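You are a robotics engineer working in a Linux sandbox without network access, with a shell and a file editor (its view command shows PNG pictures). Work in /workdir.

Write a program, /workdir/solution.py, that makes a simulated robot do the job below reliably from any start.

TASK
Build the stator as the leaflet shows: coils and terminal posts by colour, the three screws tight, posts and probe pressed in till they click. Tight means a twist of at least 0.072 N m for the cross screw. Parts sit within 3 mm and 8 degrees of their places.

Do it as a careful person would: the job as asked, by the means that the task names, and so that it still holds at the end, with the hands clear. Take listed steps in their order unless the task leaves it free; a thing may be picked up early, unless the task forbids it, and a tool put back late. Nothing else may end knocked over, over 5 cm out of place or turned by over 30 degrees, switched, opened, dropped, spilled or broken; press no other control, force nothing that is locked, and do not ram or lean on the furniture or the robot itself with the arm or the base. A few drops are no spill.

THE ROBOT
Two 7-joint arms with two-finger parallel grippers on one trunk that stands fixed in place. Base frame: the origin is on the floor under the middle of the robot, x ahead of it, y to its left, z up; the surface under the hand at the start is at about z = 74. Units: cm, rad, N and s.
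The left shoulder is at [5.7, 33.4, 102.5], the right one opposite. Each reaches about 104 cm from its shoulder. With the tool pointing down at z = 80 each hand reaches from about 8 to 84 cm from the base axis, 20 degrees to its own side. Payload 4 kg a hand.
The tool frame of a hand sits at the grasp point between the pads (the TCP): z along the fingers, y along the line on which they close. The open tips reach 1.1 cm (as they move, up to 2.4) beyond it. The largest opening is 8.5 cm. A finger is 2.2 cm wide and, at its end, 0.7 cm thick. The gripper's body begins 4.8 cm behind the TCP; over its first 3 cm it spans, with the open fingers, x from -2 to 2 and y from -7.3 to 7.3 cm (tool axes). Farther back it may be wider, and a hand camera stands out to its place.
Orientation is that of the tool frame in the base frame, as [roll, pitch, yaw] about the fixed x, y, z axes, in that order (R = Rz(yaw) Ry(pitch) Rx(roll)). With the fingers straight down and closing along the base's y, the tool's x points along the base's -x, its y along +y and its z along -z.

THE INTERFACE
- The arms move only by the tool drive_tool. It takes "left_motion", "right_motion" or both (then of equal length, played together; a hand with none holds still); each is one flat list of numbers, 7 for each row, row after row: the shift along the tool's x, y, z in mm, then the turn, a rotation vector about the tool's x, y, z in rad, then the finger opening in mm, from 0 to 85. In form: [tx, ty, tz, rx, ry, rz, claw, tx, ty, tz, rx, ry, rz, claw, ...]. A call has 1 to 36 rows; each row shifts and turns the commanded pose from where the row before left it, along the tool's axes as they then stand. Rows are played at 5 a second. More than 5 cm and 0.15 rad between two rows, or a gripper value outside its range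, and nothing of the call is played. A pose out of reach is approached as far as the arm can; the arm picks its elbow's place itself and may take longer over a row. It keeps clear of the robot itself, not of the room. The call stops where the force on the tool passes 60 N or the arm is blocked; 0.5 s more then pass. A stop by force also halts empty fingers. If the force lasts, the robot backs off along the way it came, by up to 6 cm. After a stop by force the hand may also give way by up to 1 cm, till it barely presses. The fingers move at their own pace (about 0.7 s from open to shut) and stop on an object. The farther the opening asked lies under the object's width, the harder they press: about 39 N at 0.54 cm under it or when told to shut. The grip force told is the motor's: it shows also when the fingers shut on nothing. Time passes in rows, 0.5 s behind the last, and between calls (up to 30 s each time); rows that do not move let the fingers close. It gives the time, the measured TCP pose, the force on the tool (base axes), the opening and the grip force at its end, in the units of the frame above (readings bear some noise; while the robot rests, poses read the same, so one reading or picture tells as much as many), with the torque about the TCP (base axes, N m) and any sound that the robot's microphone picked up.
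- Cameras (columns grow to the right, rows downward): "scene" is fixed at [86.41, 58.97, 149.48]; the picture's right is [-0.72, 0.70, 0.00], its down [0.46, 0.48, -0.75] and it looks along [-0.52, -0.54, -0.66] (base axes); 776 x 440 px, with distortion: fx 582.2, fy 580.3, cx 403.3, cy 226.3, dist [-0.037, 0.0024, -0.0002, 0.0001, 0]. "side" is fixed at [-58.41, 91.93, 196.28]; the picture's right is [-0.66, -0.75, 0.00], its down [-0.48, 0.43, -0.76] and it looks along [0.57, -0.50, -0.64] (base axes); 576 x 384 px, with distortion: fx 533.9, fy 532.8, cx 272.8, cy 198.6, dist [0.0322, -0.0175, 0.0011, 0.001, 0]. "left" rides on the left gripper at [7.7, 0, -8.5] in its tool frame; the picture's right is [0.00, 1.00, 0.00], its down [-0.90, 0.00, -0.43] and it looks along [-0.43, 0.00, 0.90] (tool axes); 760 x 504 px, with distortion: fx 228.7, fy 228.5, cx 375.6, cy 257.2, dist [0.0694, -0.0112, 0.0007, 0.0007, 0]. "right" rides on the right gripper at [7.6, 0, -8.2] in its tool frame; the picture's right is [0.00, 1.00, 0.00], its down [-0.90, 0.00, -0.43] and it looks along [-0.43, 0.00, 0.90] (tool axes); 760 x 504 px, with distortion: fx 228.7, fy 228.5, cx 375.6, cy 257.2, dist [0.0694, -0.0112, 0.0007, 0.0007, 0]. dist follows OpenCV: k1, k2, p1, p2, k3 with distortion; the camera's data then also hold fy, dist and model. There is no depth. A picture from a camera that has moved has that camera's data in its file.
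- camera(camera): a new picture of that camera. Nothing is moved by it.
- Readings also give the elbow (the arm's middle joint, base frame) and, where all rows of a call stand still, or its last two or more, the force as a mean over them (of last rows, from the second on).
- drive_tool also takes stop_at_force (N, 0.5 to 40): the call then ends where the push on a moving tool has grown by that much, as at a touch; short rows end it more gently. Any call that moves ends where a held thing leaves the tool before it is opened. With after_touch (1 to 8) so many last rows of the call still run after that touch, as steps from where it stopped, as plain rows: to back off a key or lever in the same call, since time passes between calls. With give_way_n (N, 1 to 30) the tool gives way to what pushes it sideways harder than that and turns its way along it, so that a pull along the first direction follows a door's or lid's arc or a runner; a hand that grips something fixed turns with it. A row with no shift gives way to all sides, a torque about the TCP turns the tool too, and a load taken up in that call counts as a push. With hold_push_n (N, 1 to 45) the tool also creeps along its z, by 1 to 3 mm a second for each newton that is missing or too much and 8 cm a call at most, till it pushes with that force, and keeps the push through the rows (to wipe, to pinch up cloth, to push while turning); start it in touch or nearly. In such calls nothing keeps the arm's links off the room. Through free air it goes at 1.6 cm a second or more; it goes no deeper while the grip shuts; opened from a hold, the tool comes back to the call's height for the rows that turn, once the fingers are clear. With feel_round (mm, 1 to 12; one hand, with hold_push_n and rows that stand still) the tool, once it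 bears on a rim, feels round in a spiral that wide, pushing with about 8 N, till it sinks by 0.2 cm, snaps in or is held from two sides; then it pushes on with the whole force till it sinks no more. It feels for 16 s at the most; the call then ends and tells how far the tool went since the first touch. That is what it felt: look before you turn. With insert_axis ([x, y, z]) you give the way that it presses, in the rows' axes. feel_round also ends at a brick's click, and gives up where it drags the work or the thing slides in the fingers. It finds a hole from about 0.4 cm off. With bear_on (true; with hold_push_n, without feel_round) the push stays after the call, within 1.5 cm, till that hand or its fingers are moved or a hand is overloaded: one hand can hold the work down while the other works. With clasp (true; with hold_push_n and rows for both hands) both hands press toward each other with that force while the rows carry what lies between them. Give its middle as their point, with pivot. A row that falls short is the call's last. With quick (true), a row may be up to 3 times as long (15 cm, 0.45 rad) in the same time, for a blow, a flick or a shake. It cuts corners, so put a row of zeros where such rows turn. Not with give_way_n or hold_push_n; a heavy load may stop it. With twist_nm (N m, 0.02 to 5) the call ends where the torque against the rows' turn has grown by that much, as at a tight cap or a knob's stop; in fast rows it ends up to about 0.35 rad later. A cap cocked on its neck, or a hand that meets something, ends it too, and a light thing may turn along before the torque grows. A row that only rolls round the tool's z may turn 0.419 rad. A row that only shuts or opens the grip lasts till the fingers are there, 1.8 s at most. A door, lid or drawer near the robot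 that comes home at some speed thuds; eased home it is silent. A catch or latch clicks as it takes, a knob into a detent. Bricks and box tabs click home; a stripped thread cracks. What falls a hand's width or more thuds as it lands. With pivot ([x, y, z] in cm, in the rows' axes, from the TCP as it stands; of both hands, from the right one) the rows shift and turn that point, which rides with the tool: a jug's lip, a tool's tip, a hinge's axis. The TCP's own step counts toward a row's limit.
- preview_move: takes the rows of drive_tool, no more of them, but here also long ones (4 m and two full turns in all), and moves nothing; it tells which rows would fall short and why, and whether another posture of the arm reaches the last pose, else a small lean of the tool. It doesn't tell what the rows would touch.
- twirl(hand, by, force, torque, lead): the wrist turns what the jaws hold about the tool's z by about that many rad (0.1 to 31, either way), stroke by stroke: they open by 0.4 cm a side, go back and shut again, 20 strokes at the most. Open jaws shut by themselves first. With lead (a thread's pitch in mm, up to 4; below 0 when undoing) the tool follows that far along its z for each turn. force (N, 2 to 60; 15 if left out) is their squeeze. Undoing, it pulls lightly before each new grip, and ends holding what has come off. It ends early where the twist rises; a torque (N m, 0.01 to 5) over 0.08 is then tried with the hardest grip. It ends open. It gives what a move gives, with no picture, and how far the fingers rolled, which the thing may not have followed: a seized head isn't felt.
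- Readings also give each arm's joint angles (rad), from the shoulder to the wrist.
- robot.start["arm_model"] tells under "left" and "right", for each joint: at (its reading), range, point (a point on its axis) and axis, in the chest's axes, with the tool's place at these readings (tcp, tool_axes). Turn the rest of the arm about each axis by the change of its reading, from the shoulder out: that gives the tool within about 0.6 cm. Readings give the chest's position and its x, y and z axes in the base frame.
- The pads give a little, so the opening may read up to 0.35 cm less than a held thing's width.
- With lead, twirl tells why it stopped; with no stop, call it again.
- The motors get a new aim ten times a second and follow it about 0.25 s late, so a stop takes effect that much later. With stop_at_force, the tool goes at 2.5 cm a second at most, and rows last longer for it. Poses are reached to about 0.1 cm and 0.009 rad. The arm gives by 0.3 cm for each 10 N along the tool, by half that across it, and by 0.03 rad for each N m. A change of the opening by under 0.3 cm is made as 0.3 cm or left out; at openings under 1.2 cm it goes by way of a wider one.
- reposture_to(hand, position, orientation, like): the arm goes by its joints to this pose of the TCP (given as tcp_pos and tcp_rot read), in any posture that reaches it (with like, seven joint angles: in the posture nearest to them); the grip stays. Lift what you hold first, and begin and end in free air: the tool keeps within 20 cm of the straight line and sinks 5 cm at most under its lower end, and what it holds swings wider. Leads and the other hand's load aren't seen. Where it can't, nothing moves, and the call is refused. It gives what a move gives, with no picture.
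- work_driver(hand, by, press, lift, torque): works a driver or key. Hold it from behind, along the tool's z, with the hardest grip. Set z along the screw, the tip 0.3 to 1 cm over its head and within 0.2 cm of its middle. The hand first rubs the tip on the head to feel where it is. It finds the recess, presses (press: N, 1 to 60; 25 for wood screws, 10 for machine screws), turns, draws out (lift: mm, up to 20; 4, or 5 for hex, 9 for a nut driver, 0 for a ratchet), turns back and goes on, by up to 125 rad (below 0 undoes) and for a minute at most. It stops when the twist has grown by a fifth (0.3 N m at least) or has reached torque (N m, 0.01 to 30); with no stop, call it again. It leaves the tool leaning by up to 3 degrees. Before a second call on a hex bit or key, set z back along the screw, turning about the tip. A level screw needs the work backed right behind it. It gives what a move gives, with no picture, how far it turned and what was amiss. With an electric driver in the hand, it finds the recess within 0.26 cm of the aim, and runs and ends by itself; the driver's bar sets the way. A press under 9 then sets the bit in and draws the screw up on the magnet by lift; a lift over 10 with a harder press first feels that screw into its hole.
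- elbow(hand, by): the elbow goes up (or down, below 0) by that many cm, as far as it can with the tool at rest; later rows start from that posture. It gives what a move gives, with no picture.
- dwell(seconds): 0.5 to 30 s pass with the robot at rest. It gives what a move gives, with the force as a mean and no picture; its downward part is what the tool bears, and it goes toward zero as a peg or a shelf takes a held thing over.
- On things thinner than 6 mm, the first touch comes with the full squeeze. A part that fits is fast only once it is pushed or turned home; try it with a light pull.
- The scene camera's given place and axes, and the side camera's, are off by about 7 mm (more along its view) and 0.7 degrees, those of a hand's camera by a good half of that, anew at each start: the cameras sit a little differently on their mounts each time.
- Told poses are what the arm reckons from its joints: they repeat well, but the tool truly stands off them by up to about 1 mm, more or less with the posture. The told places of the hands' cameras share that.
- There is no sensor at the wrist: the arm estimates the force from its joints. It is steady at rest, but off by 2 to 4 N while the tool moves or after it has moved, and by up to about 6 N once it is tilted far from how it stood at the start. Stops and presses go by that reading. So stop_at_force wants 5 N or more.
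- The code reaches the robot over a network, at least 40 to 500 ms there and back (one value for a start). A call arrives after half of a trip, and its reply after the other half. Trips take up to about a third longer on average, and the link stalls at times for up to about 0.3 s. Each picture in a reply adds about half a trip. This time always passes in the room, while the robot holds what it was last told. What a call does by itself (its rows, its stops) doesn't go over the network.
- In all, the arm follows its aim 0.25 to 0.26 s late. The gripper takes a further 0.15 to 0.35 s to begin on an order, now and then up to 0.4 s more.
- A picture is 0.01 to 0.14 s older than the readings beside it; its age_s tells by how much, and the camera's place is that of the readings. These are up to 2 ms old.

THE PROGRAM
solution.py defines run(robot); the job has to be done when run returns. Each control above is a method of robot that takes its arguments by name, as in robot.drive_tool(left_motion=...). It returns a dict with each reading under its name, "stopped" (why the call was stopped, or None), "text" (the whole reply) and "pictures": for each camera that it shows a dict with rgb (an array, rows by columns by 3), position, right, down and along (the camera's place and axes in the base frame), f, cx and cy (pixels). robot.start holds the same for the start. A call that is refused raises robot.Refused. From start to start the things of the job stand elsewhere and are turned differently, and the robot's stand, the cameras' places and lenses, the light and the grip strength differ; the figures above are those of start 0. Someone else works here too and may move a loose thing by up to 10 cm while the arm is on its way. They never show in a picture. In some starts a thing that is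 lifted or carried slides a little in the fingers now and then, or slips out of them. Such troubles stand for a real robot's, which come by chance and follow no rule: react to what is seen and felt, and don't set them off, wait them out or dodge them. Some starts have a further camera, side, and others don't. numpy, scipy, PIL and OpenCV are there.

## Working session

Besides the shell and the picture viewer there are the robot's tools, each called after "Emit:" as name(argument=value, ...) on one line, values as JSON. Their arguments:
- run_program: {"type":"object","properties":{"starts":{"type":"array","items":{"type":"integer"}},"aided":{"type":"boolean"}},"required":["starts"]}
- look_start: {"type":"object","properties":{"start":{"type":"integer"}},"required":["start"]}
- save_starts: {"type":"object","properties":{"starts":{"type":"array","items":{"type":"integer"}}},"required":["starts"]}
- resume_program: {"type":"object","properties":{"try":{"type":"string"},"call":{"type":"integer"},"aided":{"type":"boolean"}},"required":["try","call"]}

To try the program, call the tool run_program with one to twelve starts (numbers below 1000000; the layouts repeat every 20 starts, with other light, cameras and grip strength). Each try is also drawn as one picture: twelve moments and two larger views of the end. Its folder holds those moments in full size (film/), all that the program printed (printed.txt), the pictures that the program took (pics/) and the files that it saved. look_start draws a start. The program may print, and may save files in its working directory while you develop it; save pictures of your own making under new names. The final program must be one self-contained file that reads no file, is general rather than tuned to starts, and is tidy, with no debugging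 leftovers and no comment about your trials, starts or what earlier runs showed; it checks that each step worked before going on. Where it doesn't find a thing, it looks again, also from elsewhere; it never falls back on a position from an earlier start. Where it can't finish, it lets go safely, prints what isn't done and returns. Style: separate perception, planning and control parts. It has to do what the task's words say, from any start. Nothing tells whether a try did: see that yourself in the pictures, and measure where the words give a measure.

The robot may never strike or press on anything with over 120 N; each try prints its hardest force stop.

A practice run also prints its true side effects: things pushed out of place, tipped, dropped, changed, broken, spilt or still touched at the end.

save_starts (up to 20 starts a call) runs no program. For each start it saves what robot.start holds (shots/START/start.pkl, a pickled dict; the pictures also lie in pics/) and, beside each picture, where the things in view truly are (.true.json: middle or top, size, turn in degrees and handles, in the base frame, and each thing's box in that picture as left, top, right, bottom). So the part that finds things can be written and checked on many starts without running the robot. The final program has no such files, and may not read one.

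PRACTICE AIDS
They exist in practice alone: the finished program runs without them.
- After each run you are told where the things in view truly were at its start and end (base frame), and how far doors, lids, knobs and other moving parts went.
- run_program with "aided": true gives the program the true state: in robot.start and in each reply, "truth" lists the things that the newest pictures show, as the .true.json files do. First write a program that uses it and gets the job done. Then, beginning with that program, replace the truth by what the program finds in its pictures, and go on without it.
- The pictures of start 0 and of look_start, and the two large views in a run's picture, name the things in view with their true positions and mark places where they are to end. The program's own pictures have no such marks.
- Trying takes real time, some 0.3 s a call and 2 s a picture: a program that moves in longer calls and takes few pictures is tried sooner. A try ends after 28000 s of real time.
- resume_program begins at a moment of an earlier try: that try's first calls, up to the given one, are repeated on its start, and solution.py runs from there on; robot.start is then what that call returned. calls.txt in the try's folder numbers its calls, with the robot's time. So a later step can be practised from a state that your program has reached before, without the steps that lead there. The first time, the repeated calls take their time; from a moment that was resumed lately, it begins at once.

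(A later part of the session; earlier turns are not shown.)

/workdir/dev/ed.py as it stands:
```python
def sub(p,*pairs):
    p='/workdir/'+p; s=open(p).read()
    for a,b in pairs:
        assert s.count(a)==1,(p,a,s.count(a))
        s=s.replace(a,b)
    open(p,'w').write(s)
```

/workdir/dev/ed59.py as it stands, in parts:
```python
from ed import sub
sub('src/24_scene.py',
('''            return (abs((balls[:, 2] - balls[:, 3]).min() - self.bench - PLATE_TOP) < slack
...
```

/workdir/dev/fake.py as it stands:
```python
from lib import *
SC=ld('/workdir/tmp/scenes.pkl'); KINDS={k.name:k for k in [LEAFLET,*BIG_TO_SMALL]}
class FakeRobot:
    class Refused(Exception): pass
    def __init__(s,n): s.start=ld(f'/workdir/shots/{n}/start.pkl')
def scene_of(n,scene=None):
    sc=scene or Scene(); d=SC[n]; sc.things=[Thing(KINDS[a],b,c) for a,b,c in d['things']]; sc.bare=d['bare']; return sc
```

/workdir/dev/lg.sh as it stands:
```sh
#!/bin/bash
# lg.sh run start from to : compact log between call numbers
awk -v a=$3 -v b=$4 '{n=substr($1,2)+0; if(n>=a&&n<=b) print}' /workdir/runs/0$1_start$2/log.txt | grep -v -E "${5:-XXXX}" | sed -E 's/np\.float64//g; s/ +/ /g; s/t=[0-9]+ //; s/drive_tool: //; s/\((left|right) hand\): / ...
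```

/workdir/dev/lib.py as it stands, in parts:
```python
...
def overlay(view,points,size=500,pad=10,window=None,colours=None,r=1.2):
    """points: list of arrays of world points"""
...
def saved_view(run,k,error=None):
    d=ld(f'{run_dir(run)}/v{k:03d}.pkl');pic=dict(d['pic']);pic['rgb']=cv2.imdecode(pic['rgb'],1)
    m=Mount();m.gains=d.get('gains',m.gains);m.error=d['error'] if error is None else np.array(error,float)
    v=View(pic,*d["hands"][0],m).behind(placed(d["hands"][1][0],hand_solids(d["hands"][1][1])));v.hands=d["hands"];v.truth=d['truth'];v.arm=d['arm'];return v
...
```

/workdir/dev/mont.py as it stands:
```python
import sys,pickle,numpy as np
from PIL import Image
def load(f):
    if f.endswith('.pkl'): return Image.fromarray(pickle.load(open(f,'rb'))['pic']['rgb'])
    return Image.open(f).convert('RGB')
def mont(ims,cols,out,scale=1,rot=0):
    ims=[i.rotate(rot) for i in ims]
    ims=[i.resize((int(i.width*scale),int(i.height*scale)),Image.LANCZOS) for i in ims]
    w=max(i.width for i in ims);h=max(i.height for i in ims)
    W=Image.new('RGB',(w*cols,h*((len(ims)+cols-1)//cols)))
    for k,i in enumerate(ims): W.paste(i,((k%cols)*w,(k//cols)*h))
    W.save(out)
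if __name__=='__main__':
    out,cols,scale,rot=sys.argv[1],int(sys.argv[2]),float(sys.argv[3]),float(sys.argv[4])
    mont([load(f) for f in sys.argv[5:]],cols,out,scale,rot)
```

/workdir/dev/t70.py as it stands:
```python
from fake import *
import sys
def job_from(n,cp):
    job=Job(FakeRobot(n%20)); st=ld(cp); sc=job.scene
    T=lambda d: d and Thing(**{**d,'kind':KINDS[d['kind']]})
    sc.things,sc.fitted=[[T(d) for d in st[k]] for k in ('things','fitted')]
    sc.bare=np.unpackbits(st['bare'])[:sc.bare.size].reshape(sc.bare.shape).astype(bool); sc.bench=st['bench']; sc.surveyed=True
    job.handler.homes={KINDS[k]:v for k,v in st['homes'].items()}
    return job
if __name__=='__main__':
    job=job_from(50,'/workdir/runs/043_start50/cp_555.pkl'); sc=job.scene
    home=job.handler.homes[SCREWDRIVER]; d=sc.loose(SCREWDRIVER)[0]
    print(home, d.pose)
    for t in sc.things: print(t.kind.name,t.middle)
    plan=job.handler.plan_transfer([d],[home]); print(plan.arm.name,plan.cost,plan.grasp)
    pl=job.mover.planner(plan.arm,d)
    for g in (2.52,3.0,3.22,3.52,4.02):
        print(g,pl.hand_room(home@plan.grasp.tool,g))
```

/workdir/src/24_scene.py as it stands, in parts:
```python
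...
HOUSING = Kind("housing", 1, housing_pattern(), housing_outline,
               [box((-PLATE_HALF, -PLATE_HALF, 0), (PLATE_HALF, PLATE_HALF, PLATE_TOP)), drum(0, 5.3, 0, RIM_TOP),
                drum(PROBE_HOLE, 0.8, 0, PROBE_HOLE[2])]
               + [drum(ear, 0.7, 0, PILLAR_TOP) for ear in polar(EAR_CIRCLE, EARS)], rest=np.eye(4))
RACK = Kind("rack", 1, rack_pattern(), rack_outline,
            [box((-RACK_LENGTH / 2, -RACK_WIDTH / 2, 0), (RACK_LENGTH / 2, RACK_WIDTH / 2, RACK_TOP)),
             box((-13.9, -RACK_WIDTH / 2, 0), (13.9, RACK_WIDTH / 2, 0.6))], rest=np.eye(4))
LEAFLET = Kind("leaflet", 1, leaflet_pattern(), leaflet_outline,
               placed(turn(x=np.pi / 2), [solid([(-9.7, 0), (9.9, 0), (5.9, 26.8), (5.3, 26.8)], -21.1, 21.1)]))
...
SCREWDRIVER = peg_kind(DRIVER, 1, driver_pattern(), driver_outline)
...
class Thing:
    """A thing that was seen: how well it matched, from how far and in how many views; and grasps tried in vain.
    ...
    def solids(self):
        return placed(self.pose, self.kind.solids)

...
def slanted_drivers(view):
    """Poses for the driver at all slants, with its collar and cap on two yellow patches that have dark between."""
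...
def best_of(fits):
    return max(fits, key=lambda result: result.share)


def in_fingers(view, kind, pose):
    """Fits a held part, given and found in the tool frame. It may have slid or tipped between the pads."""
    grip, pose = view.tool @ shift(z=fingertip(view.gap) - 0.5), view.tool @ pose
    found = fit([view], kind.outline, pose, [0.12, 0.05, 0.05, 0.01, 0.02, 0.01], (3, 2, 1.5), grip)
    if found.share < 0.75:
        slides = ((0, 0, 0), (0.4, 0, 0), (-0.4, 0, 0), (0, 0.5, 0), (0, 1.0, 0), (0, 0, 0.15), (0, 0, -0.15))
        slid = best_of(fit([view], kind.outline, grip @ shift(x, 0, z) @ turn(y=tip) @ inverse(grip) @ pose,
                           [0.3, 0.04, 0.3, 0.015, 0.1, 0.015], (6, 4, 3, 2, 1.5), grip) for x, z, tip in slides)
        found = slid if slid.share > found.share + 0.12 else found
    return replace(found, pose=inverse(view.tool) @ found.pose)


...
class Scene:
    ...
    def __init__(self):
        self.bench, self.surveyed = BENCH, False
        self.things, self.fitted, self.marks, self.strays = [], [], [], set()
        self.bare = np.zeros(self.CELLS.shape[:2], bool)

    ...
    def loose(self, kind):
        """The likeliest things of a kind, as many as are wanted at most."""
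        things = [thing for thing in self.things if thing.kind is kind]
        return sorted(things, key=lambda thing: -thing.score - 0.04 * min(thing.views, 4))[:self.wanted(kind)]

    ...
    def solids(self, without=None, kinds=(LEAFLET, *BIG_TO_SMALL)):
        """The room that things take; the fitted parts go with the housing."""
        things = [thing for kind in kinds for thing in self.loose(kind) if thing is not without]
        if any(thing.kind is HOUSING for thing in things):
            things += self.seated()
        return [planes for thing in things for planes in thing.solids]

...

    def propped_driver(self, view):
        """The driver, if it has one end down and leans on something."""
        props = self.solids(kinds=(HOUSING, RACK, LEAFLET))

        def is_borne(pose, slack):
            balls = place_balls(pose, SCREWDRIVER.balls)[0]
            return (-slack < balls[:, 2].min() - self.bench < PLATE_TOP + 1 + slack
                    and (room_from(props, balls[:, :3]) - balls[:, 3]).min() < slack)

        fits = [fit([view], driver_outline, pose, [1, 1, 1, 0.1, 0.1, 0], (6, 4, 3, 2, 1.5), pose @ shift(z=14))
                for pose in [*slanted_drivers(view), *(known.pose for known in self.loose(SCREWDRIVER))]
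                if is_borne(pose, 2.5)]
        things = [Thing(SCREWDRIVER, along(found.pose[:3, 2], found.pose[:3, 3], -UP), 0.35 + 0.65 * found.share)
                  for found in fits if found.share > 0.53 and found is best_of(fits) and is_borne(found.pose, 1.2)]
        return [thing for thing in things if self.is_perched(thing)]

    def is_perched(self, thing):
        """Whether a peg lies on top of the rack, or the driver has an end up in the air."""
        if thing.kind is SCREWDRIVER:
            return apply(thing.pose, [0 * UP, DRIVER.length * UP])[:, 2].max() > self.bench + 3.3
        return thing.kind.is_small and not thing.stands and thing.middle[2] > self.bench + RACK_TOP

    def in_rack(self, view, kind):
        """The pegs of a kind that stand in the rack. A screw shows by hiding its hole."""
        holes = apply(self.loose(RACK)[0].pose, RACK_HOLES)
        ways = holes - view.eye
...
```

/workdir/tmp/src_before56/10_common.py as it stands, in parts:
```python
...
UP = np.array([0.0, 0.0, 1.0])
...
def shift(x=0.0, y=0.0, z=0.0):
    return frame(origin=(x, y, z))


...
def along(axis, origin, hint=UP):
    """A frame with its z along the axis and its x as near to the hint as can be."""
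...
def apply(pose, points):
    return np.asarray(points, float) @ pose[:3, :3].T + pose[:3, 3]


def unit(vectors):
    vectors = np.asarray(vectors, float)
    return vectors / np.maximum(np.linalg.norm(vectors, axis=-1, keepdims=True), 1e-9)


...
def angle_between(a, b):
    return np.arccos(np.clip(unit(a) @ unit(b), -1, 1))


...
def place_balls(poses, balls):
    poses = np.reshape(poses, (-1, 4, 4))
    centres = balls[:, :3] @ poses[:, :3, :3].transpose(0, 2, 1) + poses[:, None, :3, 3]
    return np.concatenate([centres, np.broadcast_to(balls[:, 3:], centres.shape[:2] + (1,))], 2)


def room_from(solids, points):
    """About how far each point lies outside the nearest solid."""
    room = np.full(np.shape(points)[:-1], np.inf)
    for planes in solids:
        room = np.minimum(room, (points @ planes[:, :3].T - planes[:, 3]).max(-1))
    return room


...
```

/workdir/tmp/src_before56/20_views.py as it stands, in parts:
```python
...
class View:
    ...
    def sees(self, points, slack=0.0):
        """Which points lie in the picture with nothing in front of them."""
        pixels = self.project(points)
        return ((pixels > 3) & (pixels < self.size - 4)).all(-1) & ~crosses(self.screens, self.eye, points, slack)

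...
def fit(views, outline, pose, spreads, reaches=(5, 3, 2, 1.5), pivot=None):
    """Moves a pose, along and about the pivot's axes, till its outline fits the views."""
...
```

```bash
cd /workdir; for s in 0 1 3 5 8; do echo == $s; W=130 dev/lg.sh 57 $s 70 400 "changed by as much|\[\]$" | grep -E "TEST DROP|pick screwd|NOT THERE|gripped False|driver home|dragged" | sed -n '2,40p'; done; cat dev/t44.py
```

```text
== 0
[95 v18] TEST DROP [46. 19. 74.8] [41.02 1.25 74.05]
[104 v21] driver home 57.11 0.67
[109 v22] pick screwdriver right [40. 15.7 75.09] 0.82 [0.1 0. 2.72 0. ] 0
[128 v23] driver home 0.97 0.01
[131 v24] pick screwdriver right [ 36.55 -41.17 75.13] 0.87 [0.07 0. 2.72 0.1 ] 0
[155 v24] TEST DROP [ 44. -13. 74.8] [40.93 1.35 74.05]
[164 v27] driver home 14.35 0.69
[169 v28] pick screwdriver right [ 32.83 -27.22 75.14] 0.84 [0.15 0. 0.54 0.88] 0
[186 v29] driver home 1.01 0.0
[189 v30] pick screwdriver right [ 36.63 -41.21 75.12] 0.87 [0.06 0. 2.72 0.1 ] 0
[214 v30] TEST DROP [52. 11. 74.8] [40.93 1.34 73.98]
[225 v34] driver home 52.59 1.07
[228 v35] NOT THERE screwdriver [51.18 9.02 77.97]
[232 v37] driver home 52.71 1.09
[235 v38] pick screwdriver left [51.31 9.25 78.14] 0.87 [0.23 0.05 2.72 0. ] 0
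[250 v39] driver home 51.22 1.31
[254 v40] pick screwdriver right [57.79 5.04 75.1 ] 0.82 [0.12 0.01 2.72 0. ] 0
[273 v41] driver home 1.02 0.0
== 1
[103 v21] driver home 46.55 1.14
[107 v22] pick screwdriver left [41.06 18.78 75.16] 0.71 [0.05 0.01 3.24 1.08] 0
[124 v23] driver home 1.28 0.03
[127 v24] pick screwdriver right [ 47.85 -26. 75.15] 0.84 [0.01 0. 2.72 0.13] 0
[152 v24] TEST DROP [48. 13. 74.82] [57.95 10.34 74. ]
[161 v27] driver home 47.52 2.64
[166 v28] pick screwdriver right [52.47 19.44 76.3 ] 0.75 [1.55 0.01 0.54 1.58] 0
[184 v29] driver home 0.07 0.01
[187 v30] pick screwdriver right [ 47.71 -27.24 75.17] 0.8 [0.06 0. 2.72 0.13] 0
[213 v30] TEST DROP [62. 27. 74.82] [58.04 10.26 74.01]
[222 v33] driver home 52.38 0.94
[227 v34] pick screwdriver right [58.68 24.03 75.18] 0.72 [0.16 0. 0.54 4.42] 0
[249 v36] driver home 26.43 1.02
[252 v37] pick screwdriver right [45.73 -0.84 75.13] 0.82 [0.14 0. 2.72 0. ] 0
[269 v38] driver home 1.18 0.01
== 3
[102 v21] driver home 16.44 0.56
[107 v22] pick screwdriver right [ 38.85 -26.17 75.2 ] 0.82 [0.14 0.01 2.72 0. ] 0
[123 v23] driver home 0.93 0.01
[126 v24] pick screwdriver right [ 43.88 -41.95 75.19] 0.84 [0.04 0.01 2.72 0.15] 0
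[140 v27] driver home 0.77 0.01
[143 v28] pick screwdriver right [ 43.68 -41.91 75.18] 0.82 [0.08 0.01 2.72 0.15] 0
[167 v28] TEST DROP [ 46. -19. 74.81] [42.01 -8.98 74.04]
[178 v32] driver home 24.57 1.56
[183 v33] pick screwdriver right [ 43.15 -17.42 79.78] 0.81 [0.36 0.03 3.24 0.81] 0
[197 v34] driver home 1.3 0.0
== 5
[102 v21] driver home 24.5 1.15
[106 v22] pick screwdriver right [ 49. -10.46 75.16] 0.83 [0.08 0. 2.72 0. ] 0
[121 v23] driver home 1.05 0.01
[124 v24] pick screwdriver right [ 53.27 -34.79 75.15] 0.83 [0.06 0.01 2.72 0.2 ] 0
[148 v24] TEST DROP [52. 15. 74.79] [57.19 2.25 73.96]
[157 v27] driver home 45.99 2.02
[162 v28] NOT THERE screwdriver [55.42 11.12 79.9 ]
[166 v30] driver home 45.89 2.04
[170 v31] pick screwdriver right [55.29 11.33 80.03] 0.74 [0.2 0.05 3.24 1.56] 0
[184 v32] driver home 1.27 0.02
[187 v33] pick screwdriver right [ 53.4 -34.22 75.12] 0.89 [0.02 0. 2.72 0.21] 0
[212 v33] TEST DROP [66. 11. 74.79] [57.22 2.24 73.94]
[221 v36] driver home 42.2 1.88
[225 v37] pick screwdriver right [70.55 3.25 75.13] 0.76 [0.13 0. 2.72 0.49] 0
[240 v38] driver home 1.12 0.0
== 8
[98 v21] driver home 26.69 2.28
[101 v22] pick screwdriver right [49.24 -6.61 75.14] 0.82 [0.11 0. 0.54 0.88] 0
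[117 v23] driver home 1.16 0.01
[122 v24] pick screwdriver left [ 36.54 -29.55 75.11] 0.85 [0.07 0.01 2.72 0.13] 0
[146 v24] TEST DROP [38. 23. 74.83] [42.65 3.6 74.03]
[155 v27] driver home 47.4 2.89
[160 v28] pick screwdriver left [42.19 17.32 75.17] 0.77 [0.12 0.01 3.24 1.08] 0
[176 v29] driver home 0.88 0.01
[179 v30] pick screwdriver left [ 35.5 -28.69 75.13] 0.88 [0.04 0. 2.72 0.12] 0
[203 v30] TEST DROP [50. 17. 74.83] [42.65 3.6 74.03]
[280 v62] driver home 41.7 0.84
[284 v63] pick screwdriver left [45.61 10.16 79.67] 0.74 [0.66 0.07 2.72 0.26] 0
[287 v64] driver home 41.6 0.83
[290 v65] NOT THERE screwdriver [46.21 10.65 79.81]
[304 v71] driver home 41.56 0.84
[308 v72] pick screwdriver left [46.18 10.73 80.08] 0.73 [0.26 0.02 0.54 1.29] 0
[324 v73] driver home 1.26 0.02
from lib import *
# t44.py run_start x y z radius views...
d=glob.glob(f'/workdir/runs/0{sys.argv[1]}_start{sys.argv[2]}')[0]; p=np.array(list(map(float,sys.argv[3:6]))); R=float(sys.argv[6]); ims=[]
for k in map(int,sys.argv[7:]):
    v=saved_view(d,k); uv=v.project(p); r=R*229/np.linalg.norm(p-v.eye)
    ims.append(overlay(v,[p[None]],330,window=(*(uv-r),*(uv+r))))
mont(ims,min(len(ims),5),'/workdir/tmp/m.png')
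```

```bash
cd /workdir/dev; cat > t89.py <<'E'
from lib import *
ims=[]
for s,ks in ((2,(19,20,34,61)),(4,(25,26,30,57)),(9,(19,25,26,20))):
    for k in ks:
        v=saved_view(f'/workdir/runs/057_start{s}',k); im=overlay(v,[],400,window=(130,60,630,460)); 
        ims.append(im)
        print(s,k,[ (t['centre'],t.get('tilt')) for t in v.truth if 'driver' in t['name']])
mont(ims,4,'/workdir/tmp/m.png')
E
python t89.py
```

```text
2 19 [([52.8, 7.7, 80.7], 77)]
2 20 [([52.8, 7.7, 80.7], 77)]
2 34 [([52.4, 7.2, 80.4], 78)]
2 61 [([52.4, 7.2, 80.4], 78)]
4 25 [([38.1, -1.6, 79.6], 29)]
4 26 [([38.1, -1.6, 79.6], 29)]
4 30 [([38.1, -1.6, 79.6], 29)]
4 57 [([38.1, -1.6, 79.6], 29)]
9 19 [([40.9, 0.4, 82.1], 177)]
9 25 [([40.9, 0.4, 82.1], 177)]
9 26 [([40.9, 0.4, 82.1], 177)]
9 20 [([40.9, 0.4, 82.1], 177)]
```

View /workdir/tmp/m.png

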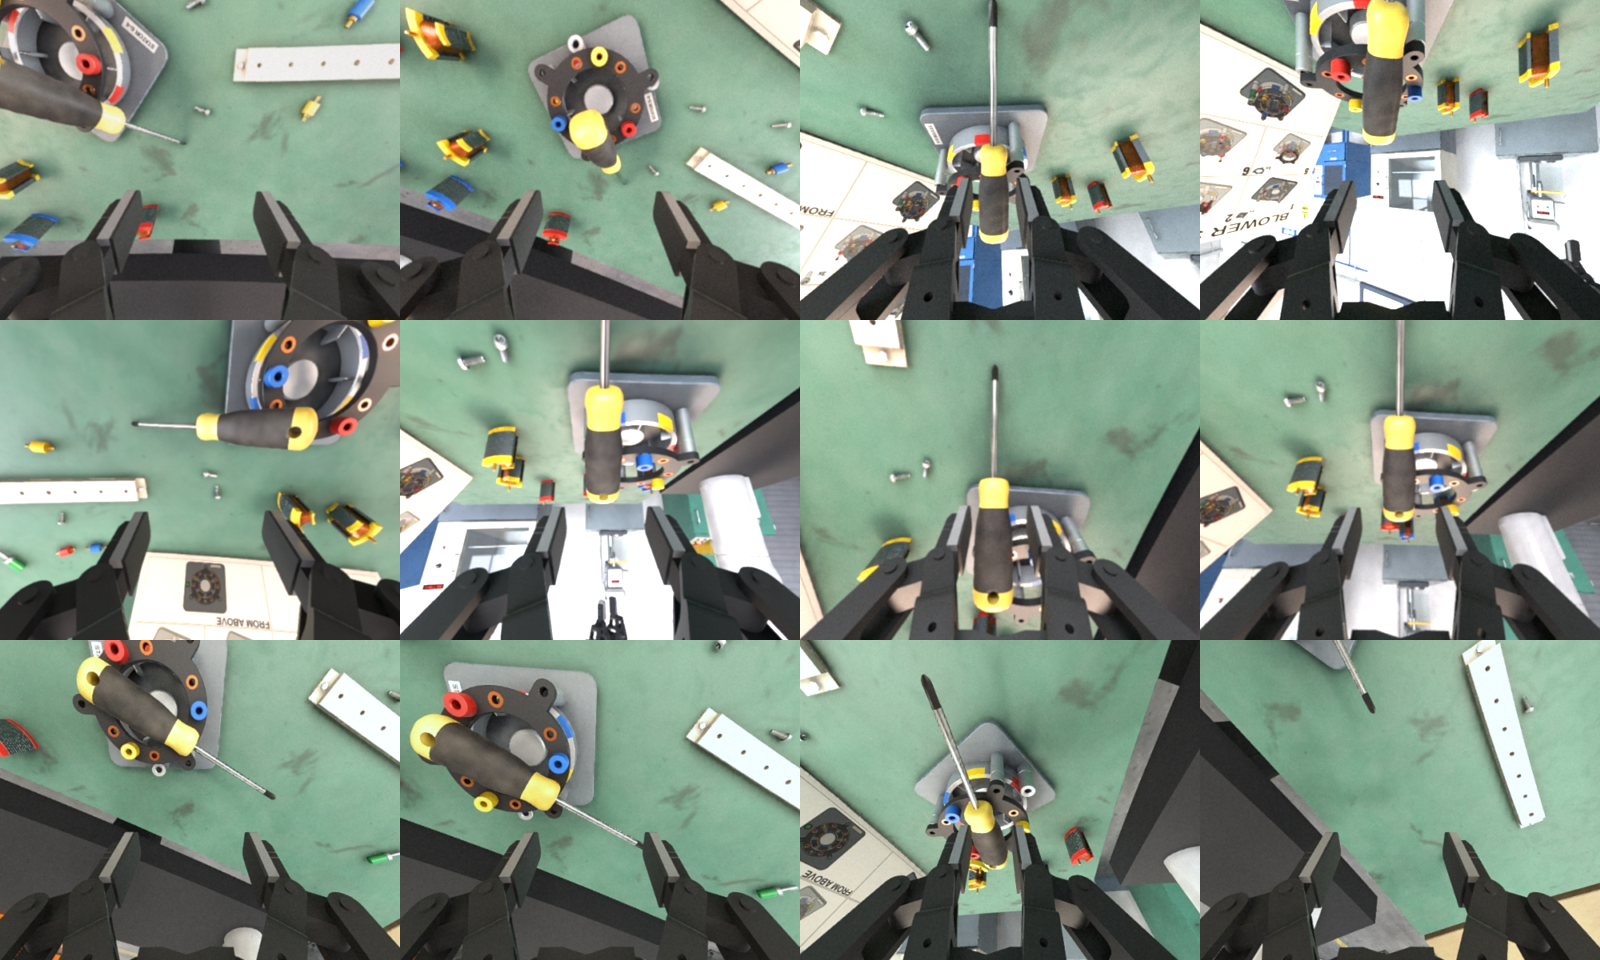

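```bash
cd /workdir; sed -n 1,60p src/22_shapes.py; grep -n "def peg_outline" -A22 src/22_shapes.py; grep -n "def find_edges" -A36 src/20_views.py; grep -n "def material" -B3 -A32 src/20_views.py; grep -n "^MATERIALS\|^COLOURS\|^CONTRAST" -A16 src/*.py
```

```text
# An outline gives the edges of a thing, in its own frame, as they show from an eye in that frame.

def faces_eye(edges, eye):
    """For the edges of a top face: whether the wall below them can be seen."""
    return (np.cross(edges.tangents, UP) * (eye - edges.points)).sum(1) > 0


def silhouette(edges, eye, depth):
    """A top face's edges, moved to the wall's foot where the wall shows."""
    return Edges(edges.points - depth * faces_eye(edges, eye)[:, None] * UP, edges.tangents, edges.contrasts)


def lit_top(edges, eye):
    """A coloured top face's edges; against its own wall it stands out only by being brighter."""
    return Edges(edges.points, edges.tangents,
                 np.where(faces_eye(edges, eye)[:, None], CONTRASTS["pale"], edges.contrasts))


def sector(material, inner, outer, height, first, last, count):
    return joined([arc(material, height * UP, outer, count, first, last),
                   arc(material, height * UP, inner, count, last, first),
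                   line(material, polar(inner, first, height), polar(outer, first, height), 3),
                   line(material, polar(outer, last, height), polar(inner, last, height), 3)])


def plate_outline(eye):
    """What shows of the housing at every stage."""
    edges = [arc("pale", PROBE_HOLE, 0.8, 16), arc("dark", PROBE_HOLE, 0.3, 8)]
    for quarter in range(4):
        ends = apply(turn(z=quarter * np.pi / 2), [[PLATE_HALF, -5, PLATE_TOP], [PLATE_HALF, 5, PLATE_TOP]])
        edges.append(silhouette(line("grey", *ends, 8), eye, PLATE_TOP))
    return joined(edges)


def housing_outline(eye):
    edges = [plate_outline(eye), arc("pale", 2.56 * UP, 1.8, 24)]
    for centre in polar(EAR_CIRCLE, EARS, PILLAR_TOP):
        edges += [arc("pale", centre, 0.7, 20), arc("dark", centre, 0.26, 10)]
    for colour, angles in POCKETS.items():
        for angle in angles:
            edges += [sector(colour, 4.67, 5.31, RIM_TOP, angle - rad(11.9), angle + rad(11.9), 3),
                      arc("pale", RIM_TOP * UP, 5.31, 6, angle + rad(14), angle + rad(46)),
                      arc("pale", RIM_TOP * UP, 4.67, 6, angle + rad(46), angle + rad(14))]
    return joined(edges)


def ring_outline(eye):
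    top = RING_TOP * UP
    walls = [arc("dark", top, RING_INNER, 30, 2 * np.pi, 0)]
    edges = []
    for angle in EARS:
        walls += [arc("dark", top, RING_OUTER, 5, angle + rad(a), angle + rad(a + 22)) for a in (16, 76)]
        walls.append(arc("dark", polar(EAR_CIRCLE, angle, RING_TOP), 0.8, 10, angle - 1.4, angle + 1.4))
    for colour, angle in SOCKETS.items():
        centre = polar(SOCKET_CIRCLE, angle, SOCKET_TOP)
        edges += [lit_top(arc(colour, centre, 0.755, 18), eye), arc("dark", centre, 0.267, 10)]
    for centre in polar(PIN_CIRCLE, np.arange(6) * np.pi / 3, RING_TOP + 0.02):
        edges.append(arc("copper", centre, 0.52, 12))
116:def peg_outline(peg):
117-    def outline(eye):
118-        sight = unit(peg.middle - eye)
119-        side = unit(np.cross(sight, UP))
120-        lengthwise = np.cross(side, sight)
121-        parts = []
122-        for index, (first, last, radius, material) in enumerate(peg.sections):
123-            count = int(2 + 6 * (last - first))
124-            across = np.arctan2(side[1], side[0])
125-            sense = np.sign(np.cross(UP, side) @ lengthwise) * np.pi
126-            edges = joined([line(material, radius * side + first * UP, radius * side + last * UP, count),
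127-                            line(material, last * UP - radius * side, first * UP - radius * side, count),
128-                            arc(material, last * UP, radius, int(3 + 10 * radius), across, across + sense),
129-                            arc(material, first * UP, radius, int(3 + 10 * radius), across + sense,
130-                                across + 2 * sense)])
131-            keep = np.ones(len(edges.points), bool)
132-            for other, (low, high, wide, stuff) in enumerate(peg.sections):
133-                if other != index and ((other - index) * sight[2] < 0 or stuff == material):
134-                    half = np.sqrt(np.maximum(wide ** 2 - (edges.points @ side) ** 2, 0))
135-                    place, bulge = edges.points @ lengthwise, half * abs(sight[2]) + 0.03
136-                    keep &= ~((half > 0.05) & (place > low * lengthwise[2] - bulge)
137-                              & (place < high * lengthwise[2] + bulge))
138-            parts.append(edges[keep])
295:def find_edges(view, pixels, normals, contrasts, reach):
296-    """How far along each normal the likeliest edge lies, in pixels, and how sure that is."""
297-    offsets = np.arange(-reach - 1, reach + 1.01, 0.5)
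298-    profiles = view.sample(view.image, pixels[:, None] + offsets[:, None] * normals[:, None], cv2.INTER_CUBIC)
299-    drops = profiles[:, :-2] - profiles[:, 2:]
300-    response = np.where(contrasts.any(1)[:, None], (drops * contrasts[:, None]).sum(2),
301-                        0.6 * np.linalg.norm(drops, axis=2))
302-    middle, offsets = response[:, 1:-1], offsets[2:-2]
303-    peaks = np.maximum(middle, 0) * (middle >= response[:, :-2]) * (middle >= response[:, 2:])
304-    best = np.argmax(peaks * np.exp(-0.5 * (offsets / reach) ** 2), 1)
305-    rows = np.arange(len(best))
306-    before, at, after = (response[rows, best + k] for k in range(3))
307-    fraction = np.clip(0.5 * (before - after) / np.minimum(before - 2 * at + after, -1e-6), -1, 1)
308-    return offsets[best] + 0.5 * fraction, ramp(peaks[rows, best], 3, 16)
309-
310-
311-def refine(sightings, spreads, reaches, first=0.0):
312-    """Finds the numbers that lay outlines onto the edges in pictures.
313-
314-    A sighting is (view, outline, placing, hidden): placing maps the numbers to the outline's pose in the
315-    camera's frame, and hidden says whether hands can hide it. Spreads tell how far from zero the numbers
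316-    may be, and first where to begin. Gives the numbers and the share of edge points that then fit.
317-    """
318-    spreads = np.asarray(spreads, float)
319-    free = np.flatnonzero(spreads)
320-    numbers, share = np.zeros(len(spreads)) + first, 0.0
321-    for reach in reaches:
322-        slopes, offsets, weights = [], [], []
323-        for view, outline, placing, hidden in sightings:
324-            pose = placing(numbers)
325-            edges = outline(inverse(pose)[:3, 3])
326-            if hidden:
327-                edges = edges[view.sees(apply(view.camera @ pose, edges.points), 0.04)]
328-            if not len(edges.points):
329-                continue
330-            pixels = view.pixels(apply(pose, edges.points))
331-            tangents = unit(view.pixels(apply(pose, edges.points + 0.01 * edges.tangents)) - pixels)
126-                     "steel": np.where(covered, np.minimum(steel, 110), steel)}
127-        return view
128-
129:    def material(self, name):
130-        """How much each pixel looks like a material, from 0 to 255."""
131-        if name not in self.maps:
132-            self.maps.update({key: (255 * values).astype(np.uint8)
133-                              for key, values in material_maps(self.image).items()})
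134-        return self.maps[name]
135-
136-    def shows(self, name, pixels):
137-        """How much some pixels look like a material, from 0 to 1; "not ..." is the opposite."""
138-        if name.startswith("not "):
139-            return 1 - self.shows(name[4:], pixels)
140-        return self.sample(self.material(name), pixels) / 255
141-
142-    def sample(self, image, pixels, method=cv2.INTER_LINEAR):
143-        flat = np.clip(pixels, -10, 5000).astype(np.float32).reshape(-1, 2)
144-        padded = np.resize(flat, (-(-len(flat) // 256), 256, 2))
145-        values = cv2.remap(image, padded, None, method, borderMode=cv2.BORDER_REPLICATE)
146-        return values.reshape((-1,) + image.shape[2:])[:len(flat)].reshape(pixels.shape[:-1] + image.shape[2:])
147-
148-
149-def greenness(image):
150-    return 1 - (image[..., 0] + image[..., 2]) / (2 * image[..., 1] + 1)
151-
152-
153-def brightened(rgb):
154-    """The picture, smoothed, and made brighter if the bench looks dim."""
155-    image = cv2.GaussianBlur(rgb.astype(np.float32), (0, 0), 0.5)
156-    pixels = image[::6, ::6].reshape(-1, 3)
157-    bench = pixels[(np.abs(greenness(pixels) - 0.2) < 0.1) & (pixels.argmax(1) == 1), 1]
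158-    return image * float(np.clip(175 / np.median(bench), 1, 1.5)) if len(bench) > 500 else image
159-
160-
161:def material_maps(image):
162-    hue, saturation, value = cv2.split(cv2.cvtColor(image, cv2.COLOR_RGB2HSV))
163-    green = greenness(image)
164-
165-    def hued(middle, half):
166-        return ramp(np.abs((hue - middle + 180) % 360 - 180), half + 8, half) * ramp(value, 35, 65)
167-
168-    vivid = ramp(saturation, 0.25, 0.42)
169-    bench = (ramp(np.abs(hue - 135), 60, 45) * ramp(green, 0.06, 0.12) * ramp(green, 0.42, 0.34)
170-             * ramp(value, 50, 80))
171-    grey = ramp(saturation, 0.3, 0.18) * ramp(green, 0.12, 0.06)
172-    glaring = hued(62, 16) * ramp(saturation, 0.15, 0.25) * ramp(value, 215, 240)
173-    return {"red": hued(358, 10) * vivid, "yellow": np.maximum(hued(52, 9) * vivid, glaring),
174-            "blue": hued(214, 14) * vivid,
175-            "green": hued(130, 16) * ramp(green, 0.32, 0.42), "copper": hued(22, 11) * vivid,
176-            "brass": np.maximum(hued(48, 18) * ramp(saturation, 0.1, 0.25), 0.4 * grey), "bench": bench, "grey": grey,
177-            "pale": ramp(value, 160, 205) * grey, "dark": ramp(value, 150, 115) * (1 - bench),
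178-            "steel": ramp(saturation, 0.3, 0.2) * ramp(green, 0.15, 0.08)}
179-
180-
181-@dataclass
182-class Pattern:
183-    """Groups of points on a part with the material that shows there; a search starts at the anchors."""
184-    anchor: str
185-    anchors: np.ndarray
186-    marks: list
187-    yaws: int = 36
188-
189-    @property
190-    def size(self):
191-        return max(np.abs(points[:, :2]).max() for _, points in self.marks)
192-
193-    def placed(self, pose):
src/20_views.py:7:CONTRASTS = {"red": (1, -0.7, -0.3), "yellow": (0.6, 0.4, -1), "brass": (0.6, 0.4, -1),
src/20_views.py-8-             "blue": (-0.7, -0.3, 1), "green": (-0.7, 1, -0.3), "copper": (1, -0.2, -0.6),
src/20_views.py-9-             "pale": (0.35, 0.35, 0.35), "dark": (-0.35, -0.35, -0.35), "grey": (0.6, -1.3, 0.6),
src/20_views.py-10-             "steel": (0, 0, 0)}
src/20_views.py-11-
src/20_views.py-12-
src/20_views.py-13-def ramp(values, zero, one):
src/20_views.py-14-    return np.clip((values - zero) / (one - zero), 0, 1)
src/20_views.py-15-
src/20_views.py-16-
src/20_views.py-17-def hand_solids(gap):
src/20_views.py-18-    """The parts of a hand that hide things from a camera, in the tool frame."""
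src/20_views.py-19-    tip, half = fingertip(gap), gap / 2
src/20_views.py-20-    finger = [((-1.1, half + 0.03, tip - PAD_LENGTH), (1.1, half + 0.67, tip - 0.35)),
src/20_views.py-21-              ((-0.7, half + 0.03, tip - 1), (0.7, half + 0.67, tip - 0.03)),
src/20_views.py-22-              ((-1.5, half + 0.1, tip - 6), (1.5, half + 2.3, tip - 3.3)),
src/20_views.py-23-              ((-2.0, half + 0.1, -9), (2.0, 7.4, tip - 4.9))]
```

```bash
cd /workdir/dev; cat > t90.py <<'E'
from t70 import *
def setup(s):
    run=f'/workdir/runs/057_start{s}'; cp=sorted(glob.glob(run+'/cp_*.pkl'),key=lambda f:int(f.split('_')[-1][:-4]))[1]
    job=job_from(s,cp); job.scene.strays.add(SCREWDRIVER); return run,job
if __name__=='__main__':
  for s,ks in ((2,(32,33,34,60,61)),(4,(24,25,26,29,30,56,57)),(9,(19,25,26))):
    run,job=setup(s); sc=job.scene; known=None
    for k in ks:
        v=saved_view(run,k); tr=[t for t in v.truth if 'driver' in t['name']][0]
        fits=[fit([v], driver_outline, pose, [1, 1, 1, 0.1, 0.1, 0], (6, 4, 3, 2, 1.5), pose @ shift(z=14)) for pose in slanted_drivers(v)]
        b=fits and best_of(fits)
        print(s,k,tr['centre'],len(fits), b and (round(b.share,2), apply(b.pose,10.2*UP).round(1), b.pose[:3,2].round(2)), end=' | ')
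        if known is not None:
            f=fit([v], driver_outline, known, [1, 1, 1, 0.1, 0.1, 0], (6, 4, 3, 2, 1.5), known @ shift(z=14)); print(round(f.share,2),apply(f.pose,10.2*UP).round(1),end='')
        if b and b.share>.55: known=b.pose
        print()
  print(tr)
E
OMP_NUM_THREADS=1 python t90.py
```

```text
2 32 [52.4, 7.2, 80.4] 168 (np.float64(0.67), array([51.9,  7.9, 80.2]), array([0.53, 0.56, 0.64])) | 
2 33 [52.4, 7.2, 80.4] 42 (np.float64(0.62), array([51.9,  7.3, 79.4]), array([0.54, 0.64, 0.54])) | 0.61 [51.9  7.3 79.4]
2 34 [52.4, 7.2, 80.4] 252 (np.float64(0.83), array([53.8,  9.5, 79.2]), array([0.42, 0.49, 0.76])) | 0.72 [53.   8.6 78.6]
2 60 [52.4, 7.2, 80.4] 168 (np.float64(0.57), array([52.3,  8.2, 82. ]), array([0.25, 0.43, 0.87])) | 0.14 [53.7  9.6 78. ]
2 61 [52.4, 7.2, 80.4] 252 (np.float64(0.7), array([53.2,  9.2, 79.2]), array([0.44, 0.49, 0.75])) | 0.15 [52.2  8.1 82. ]
4 24 [38.1, -1.6, 79.6] 210 (np.float64(0.68), array([38.2, -1.4, 79.3]), array([-0.04,  0.86,  0.5 ])) | 
4 25 [38.1, -1.6, 79.6] 168 (np.float64(0.64), array([38.1, -1.3, 79. ]), array([-0.04,  0.86,  0.51])) | 0.64 [38.1 -1.3 79. ]
4 26 [38.1, -1.6, 79.6] 84 (np.float64(0.62), array([38. , -0. , 78.4]), array([-0.03,  0.74,  0.67])) | 0.62 [38.  -0.4 78.7]
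4 29 [38.1, -1.6, 79.6] 84 (np.float64(0.19), array([38.9,  3.6, 96.6]), array([-0.06, -0.33, -0.94])) | 0.33 [37.7 -0.1 78.4]
4 30 [38.1, -1.6, 79.6] 42 (np.float64(0.23), array([41.5, -5.7, 92. ]), array([-0.73,  0.34, -0.59])) | 0.67 [38.1  0.1 77.8]
4 56 [38.1, -1.6, 79.6] 84 (np.float64(0.62), array([38.1, -1.2, 78.9]), array([-0.04,  0.85,  0.52])) | 0.51 [38.  -0.1 77.8]
4 57 [38.1, -1.6, 79.6] 126 (np.float64(0.76), array([38. , -0.1, 78.1]), array([-0.04,  0.78,  0.63])) | 0.75 [38.  -0.2 78.2]
9 19 [40.9, 0.4, 82.1] 126 (np.float64(0.68), array([40.8,  0.5, 81.5]), array([0.06, 0.99, 0.1 ])) | 
9 25 [40.9, 0.4, 82.1] 126 (np.float64(0.61), array([40. ,  0.8, 81. ]), array([0.16, 0.97, 0.2 ])) | 0.41 [40.7  0.5 81.8]
9 26 [40.9, 0.4, 82.1] 84 (np.float64(0.47), array([40.6,  1.5, 87.7]), array([-0.31, -0.92,  0.24])) | 0.19 [39.6 -0.1 81.5]
{'name': 'cross screwdriver', 'centre': [40.9, 0.4, 82.1], 'size': [20.4, 3.4, 3.1], 'yaw': -93.0, 'tilt': 177, 'foot_top_z': [80.0, 84.2], 'handles': [[41.1, 6.0, 82.5]]}
```

```bash
cd /workdir/dev; cat > t91.py <<'E'
from t90 import *
def F(views,pose,sp=[1,1,1,.1,.1,0],piv=None): return fit(views, driver_outline, pose, sp, (6, 4, 3, 2, 1.5), pose @ shift(z=14) if piv is None else piv)
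out=[]
for s,rng in ((2,range(19,64)),(4,range(19,82)),(9,range(19,40)),(0,range(31,39)),(3,range(29,34)),(5,range(25,32)),(8,range(31,73))):
    run,job=setup(s); sc=job.scene; last=None
    for k in rng:
        v=saved_view(run,k); tr=[t for t in v.truth if 'driver' in t['name']]
        if not tr: continue
        tr=tr[0]; c=np.array(tr['centre']); ax=unit(np.array(tr['handles'][0])-c); T=along(ax,c-10.2*ax,-UP)
        if np.linalg.norm(c-v.eye)>45: continue
        ps=[p for p in slanted_drivers(v) if apply(p,[0*UP,20.4*UP])[:,2].min()>71]
        fits=[F([v],p) for p in ps+([last[1]] if last else [])]
        if not fits: continue
        b=best_of(fits)
        e=lambda p:(np.linalg.norm(apply(p,12.3*UP)-apply(T,12.3*UP)).round(1),round(np.degrees(angle_between(p[:3,2],ax))))
        line=f'{s} {k} n{len(ps)} true {F([v],T,[.1,.1,.1,.01,.01,0]).share:.2f} single {b.share:.2f} {e(b.pose)[0]} {e(b.pose)[1]}'
        if last and b.share>.5:
            j=best_of(F([last[0],v],p) for p in (b.pose,last[1])); line+=f' joint {j.share:.2f} {e(j.pose)[0]} {e(j.pose)[1]}'
        if b.share>.53 and e(b.pose)[0]<4: last=(v,b.pose)
        if b.share>.45: print(line,flush=True)
E
OMP_NUM_THREADS=1 timeout 570 python t91.py
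```

```text
2 19 n702 true 0.41 single 0.65 17.7 115
2 21 n42 true 0.41 single 0.52 1.0 4
2 23 n84 true 0.28 single 0.53 0.4 8
2 24 n122 true 0.32 single 0.63 1.6 15 joint 0.58 0.3 5
2 27 n84 true 0.30 single 0.48 1.6 10
2 29 n153 true 0.56 single 0.70 4.7 17 joint 0.35 4.5 16
2 30 n84 true 0.38 single 0.50 0.7 38 joint 0.37 1.7 16
2 32 n129 true 0.61 single 0.67 0.6 7 joint 0.46 0.3 3
2 33 n42 true 0.52 single 0.62 1.2 6 joint 0.54 0.4 4
2 34 n210 true 0.40 single 0.83 2.1 11 joint 0.55 2.3 13
2 40 n0 true 0.18 single 0.86 2.7 14 joint 0.56 0.7 6
2 60 n56 true 0.24 single 0.57 2.3 23 joint 0.53 2.4 22
2 61 n166 true 0.36 single 0.69 1.9 12 joint 0.34 2.3 15
4 21 n156 true 0.46 single 0.52 0.5 6
4 24 n205 true 0.56 single 0.68 0.2 4
4 25 n161 true 0.59 single 0.64 0.5 5 joint 0.55 0.4 7
4 26 n41 true 0.44 single 0.62 1.4 16 joint 0.56 0.4 6
4 28 n82 true 0.66 single 0.72 0.3 7 joint 0.57 0.3 5
4 30 n42 true 0.47 single 0.58 1.3 13 joint 0.57 0.2 4
4 31 n0 true 0.72 single 0.45 0.2 7
4 35 n0 true 0.00 single 0.50 1.4 13
4 56 n75 true 0.57 single 0.62 0.6 5 joint 0.52 1.0 9
4 57 n70 true 0.54 single 0.76 1.6 13 joint 0.65 0.9 11
4 71 n0 true 0.69 single 0.69 2.3 17 joint 0.68 1.9 14
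4 73 n0 true 0.44 single 0.47 3.8 22
4 76 n91 true 0.48 single 0.54 0.4 5 joint 0.57 0.5 7
4 77 n41 true 0.46 single 0.63 1.7 19 joint 0.48 0.9 11
4 79 n123 true 0.65 single 0.71 0.3 8 joint 0.56 0.3 5
4 81 n0 true 0.46 single 0.68 1.3 12 joint 0.57 0.2 4
9 19 n106 true 0.61 single 0.68 0.6 2
9 20 n0 true 0.71 single 0.78 3.8 14 joint 0.57 2.1 19
9 24 n175 true 0.71 single 0.73 0.3 1 joint 0.54 0.2 6
9 25 n104 true 0.39 single 0.61 1.1 10 joint 0.53 0.2 2
9 26 n46 true 0.57 single 0.47 6.7 156
9 27 n36 true 0.40 single 0.45 0.3 1
9 28 n0 true 0.00 single 1.00 1.1 8 joint 0.59 1.3 10
9 29 n0 true 0.59 single 0.64 1.9 14 joint 0.60 1.6 13
9 30 n1392 true 0.71 single 0.59 25.6 120 joint 0.42 25.3 111
9 31 n131 true 0.58 single 0.52 1.0 11 joint 0.67 0.2 3
9 33 n106 true 0.39 single 0.69 0.4 2 joint 0.62 0.4 5
9 34 n756 true 0.78 single 0.89 0.4 3 joint 0.75 0.5 4
9 35 n144 true 0.60 single 0.59 0.8 1 joint 0.65 0.4 4
9 36 n0 true 0.27 single 0.51 2.1 7 joint 0.51 0.4 3
0 31 n80 true 0.62 single 0.65 1.2 9
0 32 n84 true 0.80 single 0.77 0.3 3 joint 0.57 0.2 2
0 33 n150 true 0.82 single 0.86 0.3 3 joint 0.74 0.2 1
0 34 n101 true 0.60 single 0.62 0.3 1 joint 0.64 0.1 2
0 35 n66 true 0.45 single 0.50 1.3 4
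0 36 n42 true 0.64 single 0.69 0.5 2 joint 0.59 0.1 2
0 37 n84 true 0.63 single 0.73 0.3 2 joint 0.65 0.2 2
0 38 n117 true 0.77 single 0.81 0.2 3 joint 0.67 0.2 1
3 30 n84 true 0.69 single 0.67 0.2 6
3 31 n17 true 0.73 single 0.77 0.3 4 joint 0.72 0.1 4
3 32 n42 true 0.51 single 0.67 0.3 8 joint 0.72 0.3 7
3 33 n152 true 0.58 single 0.72 0.6 7 joint 0.63 0.3 7
5 25 n61 true 0.77 single 0.79 0.3 2
5 26 n16 true 0.68 single 0.70 0.4 4 joint 0.69 0.2 4
5 27 n42 true 0.79 single 0.78 0.3 3 joint 0.71 0.2 3
5 28 n33 true 0.42 single 0.73 0.7 15 joint 0.61 0.3 3
5 29 n97 true 0.31 single 0.71 0.5 5 joint 0.68 0.3 4
5 30 n42 true 0.59 single 0.74 0.3 2 joint 0.67 0.3 4
5 31 n55 true 0.51 single 0.59 0.5 2 joint 0.64 0.2 2
8 32 n42 true 0.59 single 0.48 7.9 51
8 35 n74 true 0.65 single 0.71 0.4 3
8 36 n0 true 0.64 single 0.69 0.5 7 joint 0.68 0.4 6
8 37 n82 true 0.63 single 0.48 2.1 54
8 38 n0 true 0.47 single 0.57 1.4 11 joint 0.67 0.2 4
8 44 n0 true 0.48 single 0.55 2.0 13 joint 0.51 2.1 12
8 48 n335 true 0.67 single 0.73 2.1 10 joint 0.70 0.8 4
8 61 n44 true 0.64 single 0.68 0.5 5 joint 0.63 0.3 5
8 62 n154 true 0.76 single 0.83 0.5 3 joint 0.69 0.2 4
8 63 n32 true 0.36 single 0.61 1.1 8 joint 0.65 0.3 5
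8 64 n42 true 0.57 single 0.64 0.6 4 joint 0.57 0.6 8
8 65 n83 true 0.56 single 0.62 1.5 15 joint 0.58 0.6 7
8 71 n144 true 0.61 single 0.64 0.5 6 joint 0.59 0.5 6
8 72 n52 true 0.48 single 0.58 0.3 5 joint 0.50 0.3 5
```

```bash
cd /workdir/dev; cat > ed60.py <<'E'
from ed import sub
import re
t=open('/workdir/src/24_scene.py').read()
old=t[t.index('    def propped_driver(self, view):'):t.index('    def is_perched(self, thing):')]
new='''    def propped_driver(self, view):
        """The driver, if it leans or lies on something. The last view that showed it there helps to tell its depth."""
        props = self.solids(kinds=(HOUSING, RACK, LEAFLET))

        def is_borne(pose, slack):
            balls = place_balls(pose, SCREWDRIVER.balls)[0]
            return (balls[:, 2].min() > self.bench - slack
                    and (room_from(props, balls[:, :3]) - balls[:, 3]).min() < slack)

        poses = [*slanted_drivers(view), *(known.pose for known in self.loose(SCREWDRIVER))]
        fits = [driver_in_air([view], pose) for pose in poses if is_borne(pose, 2.5)]
        fits = [found for found in fits if found.share > 0.53 and is_borne(found.pose, 3.5)
                and view.sees(apply(found.pose, np.arange(8, 20)[:, None] * UP)).mean() > 0.9]
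        if not fits:
            return []
        found = best_of(fits)
        both = driver_in_air([view, *self.driver_views], found.pose)
        pose = both.pose if both.share > 0.45 else found.pose
        thing = Thing(SCREWDRIVER, along(pose[:3, 2], pose[:3, 3], -UP), 0.35 + 0.65 * found.share)
        if not (is_borne(pose, 1.2) and self.is_perched(thing)):
            return []
        self.driver_views = [view]
        return [thing]

'''
sub('src/24_scene.py',(old,new),
('''def in_fingers(view, kind, pose):
''','''def driver_in_air(views, pose):
    return fit(views, driver_outline, pose, [1, 1, 1, 0.1, 0.1, 0], (6, 4, 3, 2, 1.5), pose @ shift(z=14))


def in_fingers(view, kind, pose):
'''),
('''        self.things, self.fitted, self.marks, self.strays = [], [], [], set()
''','''        self.things, self.fitted, self.marks, self.driver_views, self.strays = [], [], [], [], set()
'''))
E
python ed60.py; cat > t92.py <<'E'
from t90 import *
S={'a':((2,range(19,64)),(4,range(19,82))),'b':((9,range(19,40)),(0,range(31,39)),(5,range(25,32)),(8,range(31,73)),(81,range(63,118)))}[sys.argv[1]]
for s,rng in S:
    if s==81: run='/workdir/runs/056_start81'; job=job_from(81,run+'/cp_399.pkl'); job.scene.strays.add(SCREWDRIVER)
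    else: run,job=setup(s)
    sc=job.scene; sc.things=[t for t in sc.things if t.kind is not SCREWDRIVER]; line=f'{s}:'
    for k in rng:
        v=saved_view(run,k); tr=[t for t in v.truth or [] if 'driver' in t['name']]
        if tr: c=np.array(tr[0]['centre']); ax=unit(np.array(tr[0]['handles'][0])-c); T=along(ax,c-10.2*ax,-UP)
        if s==81: T=along(np.array([17.2,-2.7,10.2]),(38,10.2,74))
        t0=time.time(); ts=sc.propped_driver(v)
        for x in ts:
            line+=f' | {k} {x.score:.2f} {np.linalg.norm(apply(x.pose,12.3*UP)-apply(T,12.3*UP)):.1f}cm {np.degrees(angle_between(x.pose[:3,2],T[:3,2])):.0f}° {time.time()-t0:.0f}s'
            sc.things=[t for t in sc.things if t.kind is not SCREWDRIVER]+[x]
    print(line,flush=True)
E
(OMP_NUM_THREADS=1 python t92.py a > ../tmp/a.txt 2>&1 &) ; OMP_NUM_THREADS=1 timeout 560 python t92.py b; cat ../tmp/a.txt
```

```text
9: | 19 0.79 0.7cm 3° 2s | 24 0.83 0.4cm 2° 4s | 25 0.75 0.2cm 2° 2s | 33 0.80 0.2cm 3° 2s
0: | 32 0.85 0.3cm 3° 1s | 33 0.91 0.2cm 1° 3s | 34 0.75 0.1cm 2° 1s | 36 0.80 0.1cm 2° 1s | 37 0.83 0.2cm 2° 2s | 38 0.88 0.2cm 1° 2s
5: | 25 0.86 0.4cm 3° 2s | 26 0.80 0.2cm 4° 1s | 27 0.86 0.2cm 3° 1s | 28 0.82 0.3cm 3° 1s | 29 0.81 0.3cm 4° 2s | 30 0.83 0.3cm 4° 1s | 31 0.70 0.2cm 2° 1s
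8: | 35 0.81 0.5cm 5° 2s | 36 0.79 0.4cm 6° 0s | 43 0.85 0.1cm 2° 0s | 61 0.79 0.3cm 5° 1s | 62 0.89 0.2cm 4° 2s | 63 0.73 0.3cm 5° 1s | 64 0.77 0.6cm 8° 1s | 65 0.76 0.7cm 8° 1s | 71 0.77 0.5cm 6° 3s | 72 0.73 0.3cm 5° 1s
81: | 65 0.76 0.1cm 6° 3s | 66 0.78 0.3cm 0° 3s | 69 0.83 0.3cm 1° 2s | 70 0.71 0.2cm 0° 1s | 98 0.78 0.2cm 1° 2s | 103 0.75 0.2cm 1° 1s | 106 0.72 0.2cm 0° 1s | 108 0.81 0.3cm 0° 1s | 112 0.77 0.4cm 4° 5s
2: | 19 0.72 0.6cm 8° 9s | 23 0.69 0.3cm 5° 2s | 27 0.71 0.3cm 5° 2s | 28 0.79 0.5cm 5° 1s | 33 0.75 1.2cm 6° 1s | 60 0.72 2.3cm 23° 2s
4: | 24 0.79 0.3cm 10° 2s | 25 0.77 0.4cm 7° 3s | 28 0.81 0.3cm 5° 2s | 38 0.84 0.3cm 7° 0s | 55 0.78 0.2cm 5° 2s | 56 0.75 0.6cm 5° 2s | 58 0.84 0.4cm 6° 0s | 62 0.72 0.6cm 6° 0s | 74 0.74 0.4cm 7° 0s | 76 0.70 0.4cm 7° 3s | 77 0.76 1.1cm 10° 1s | 79 0.81 0.3cm 5° 2s | 80 0.70 0.3cm 5° 1s | 81 0.74 0.5cm 7° 0s
```

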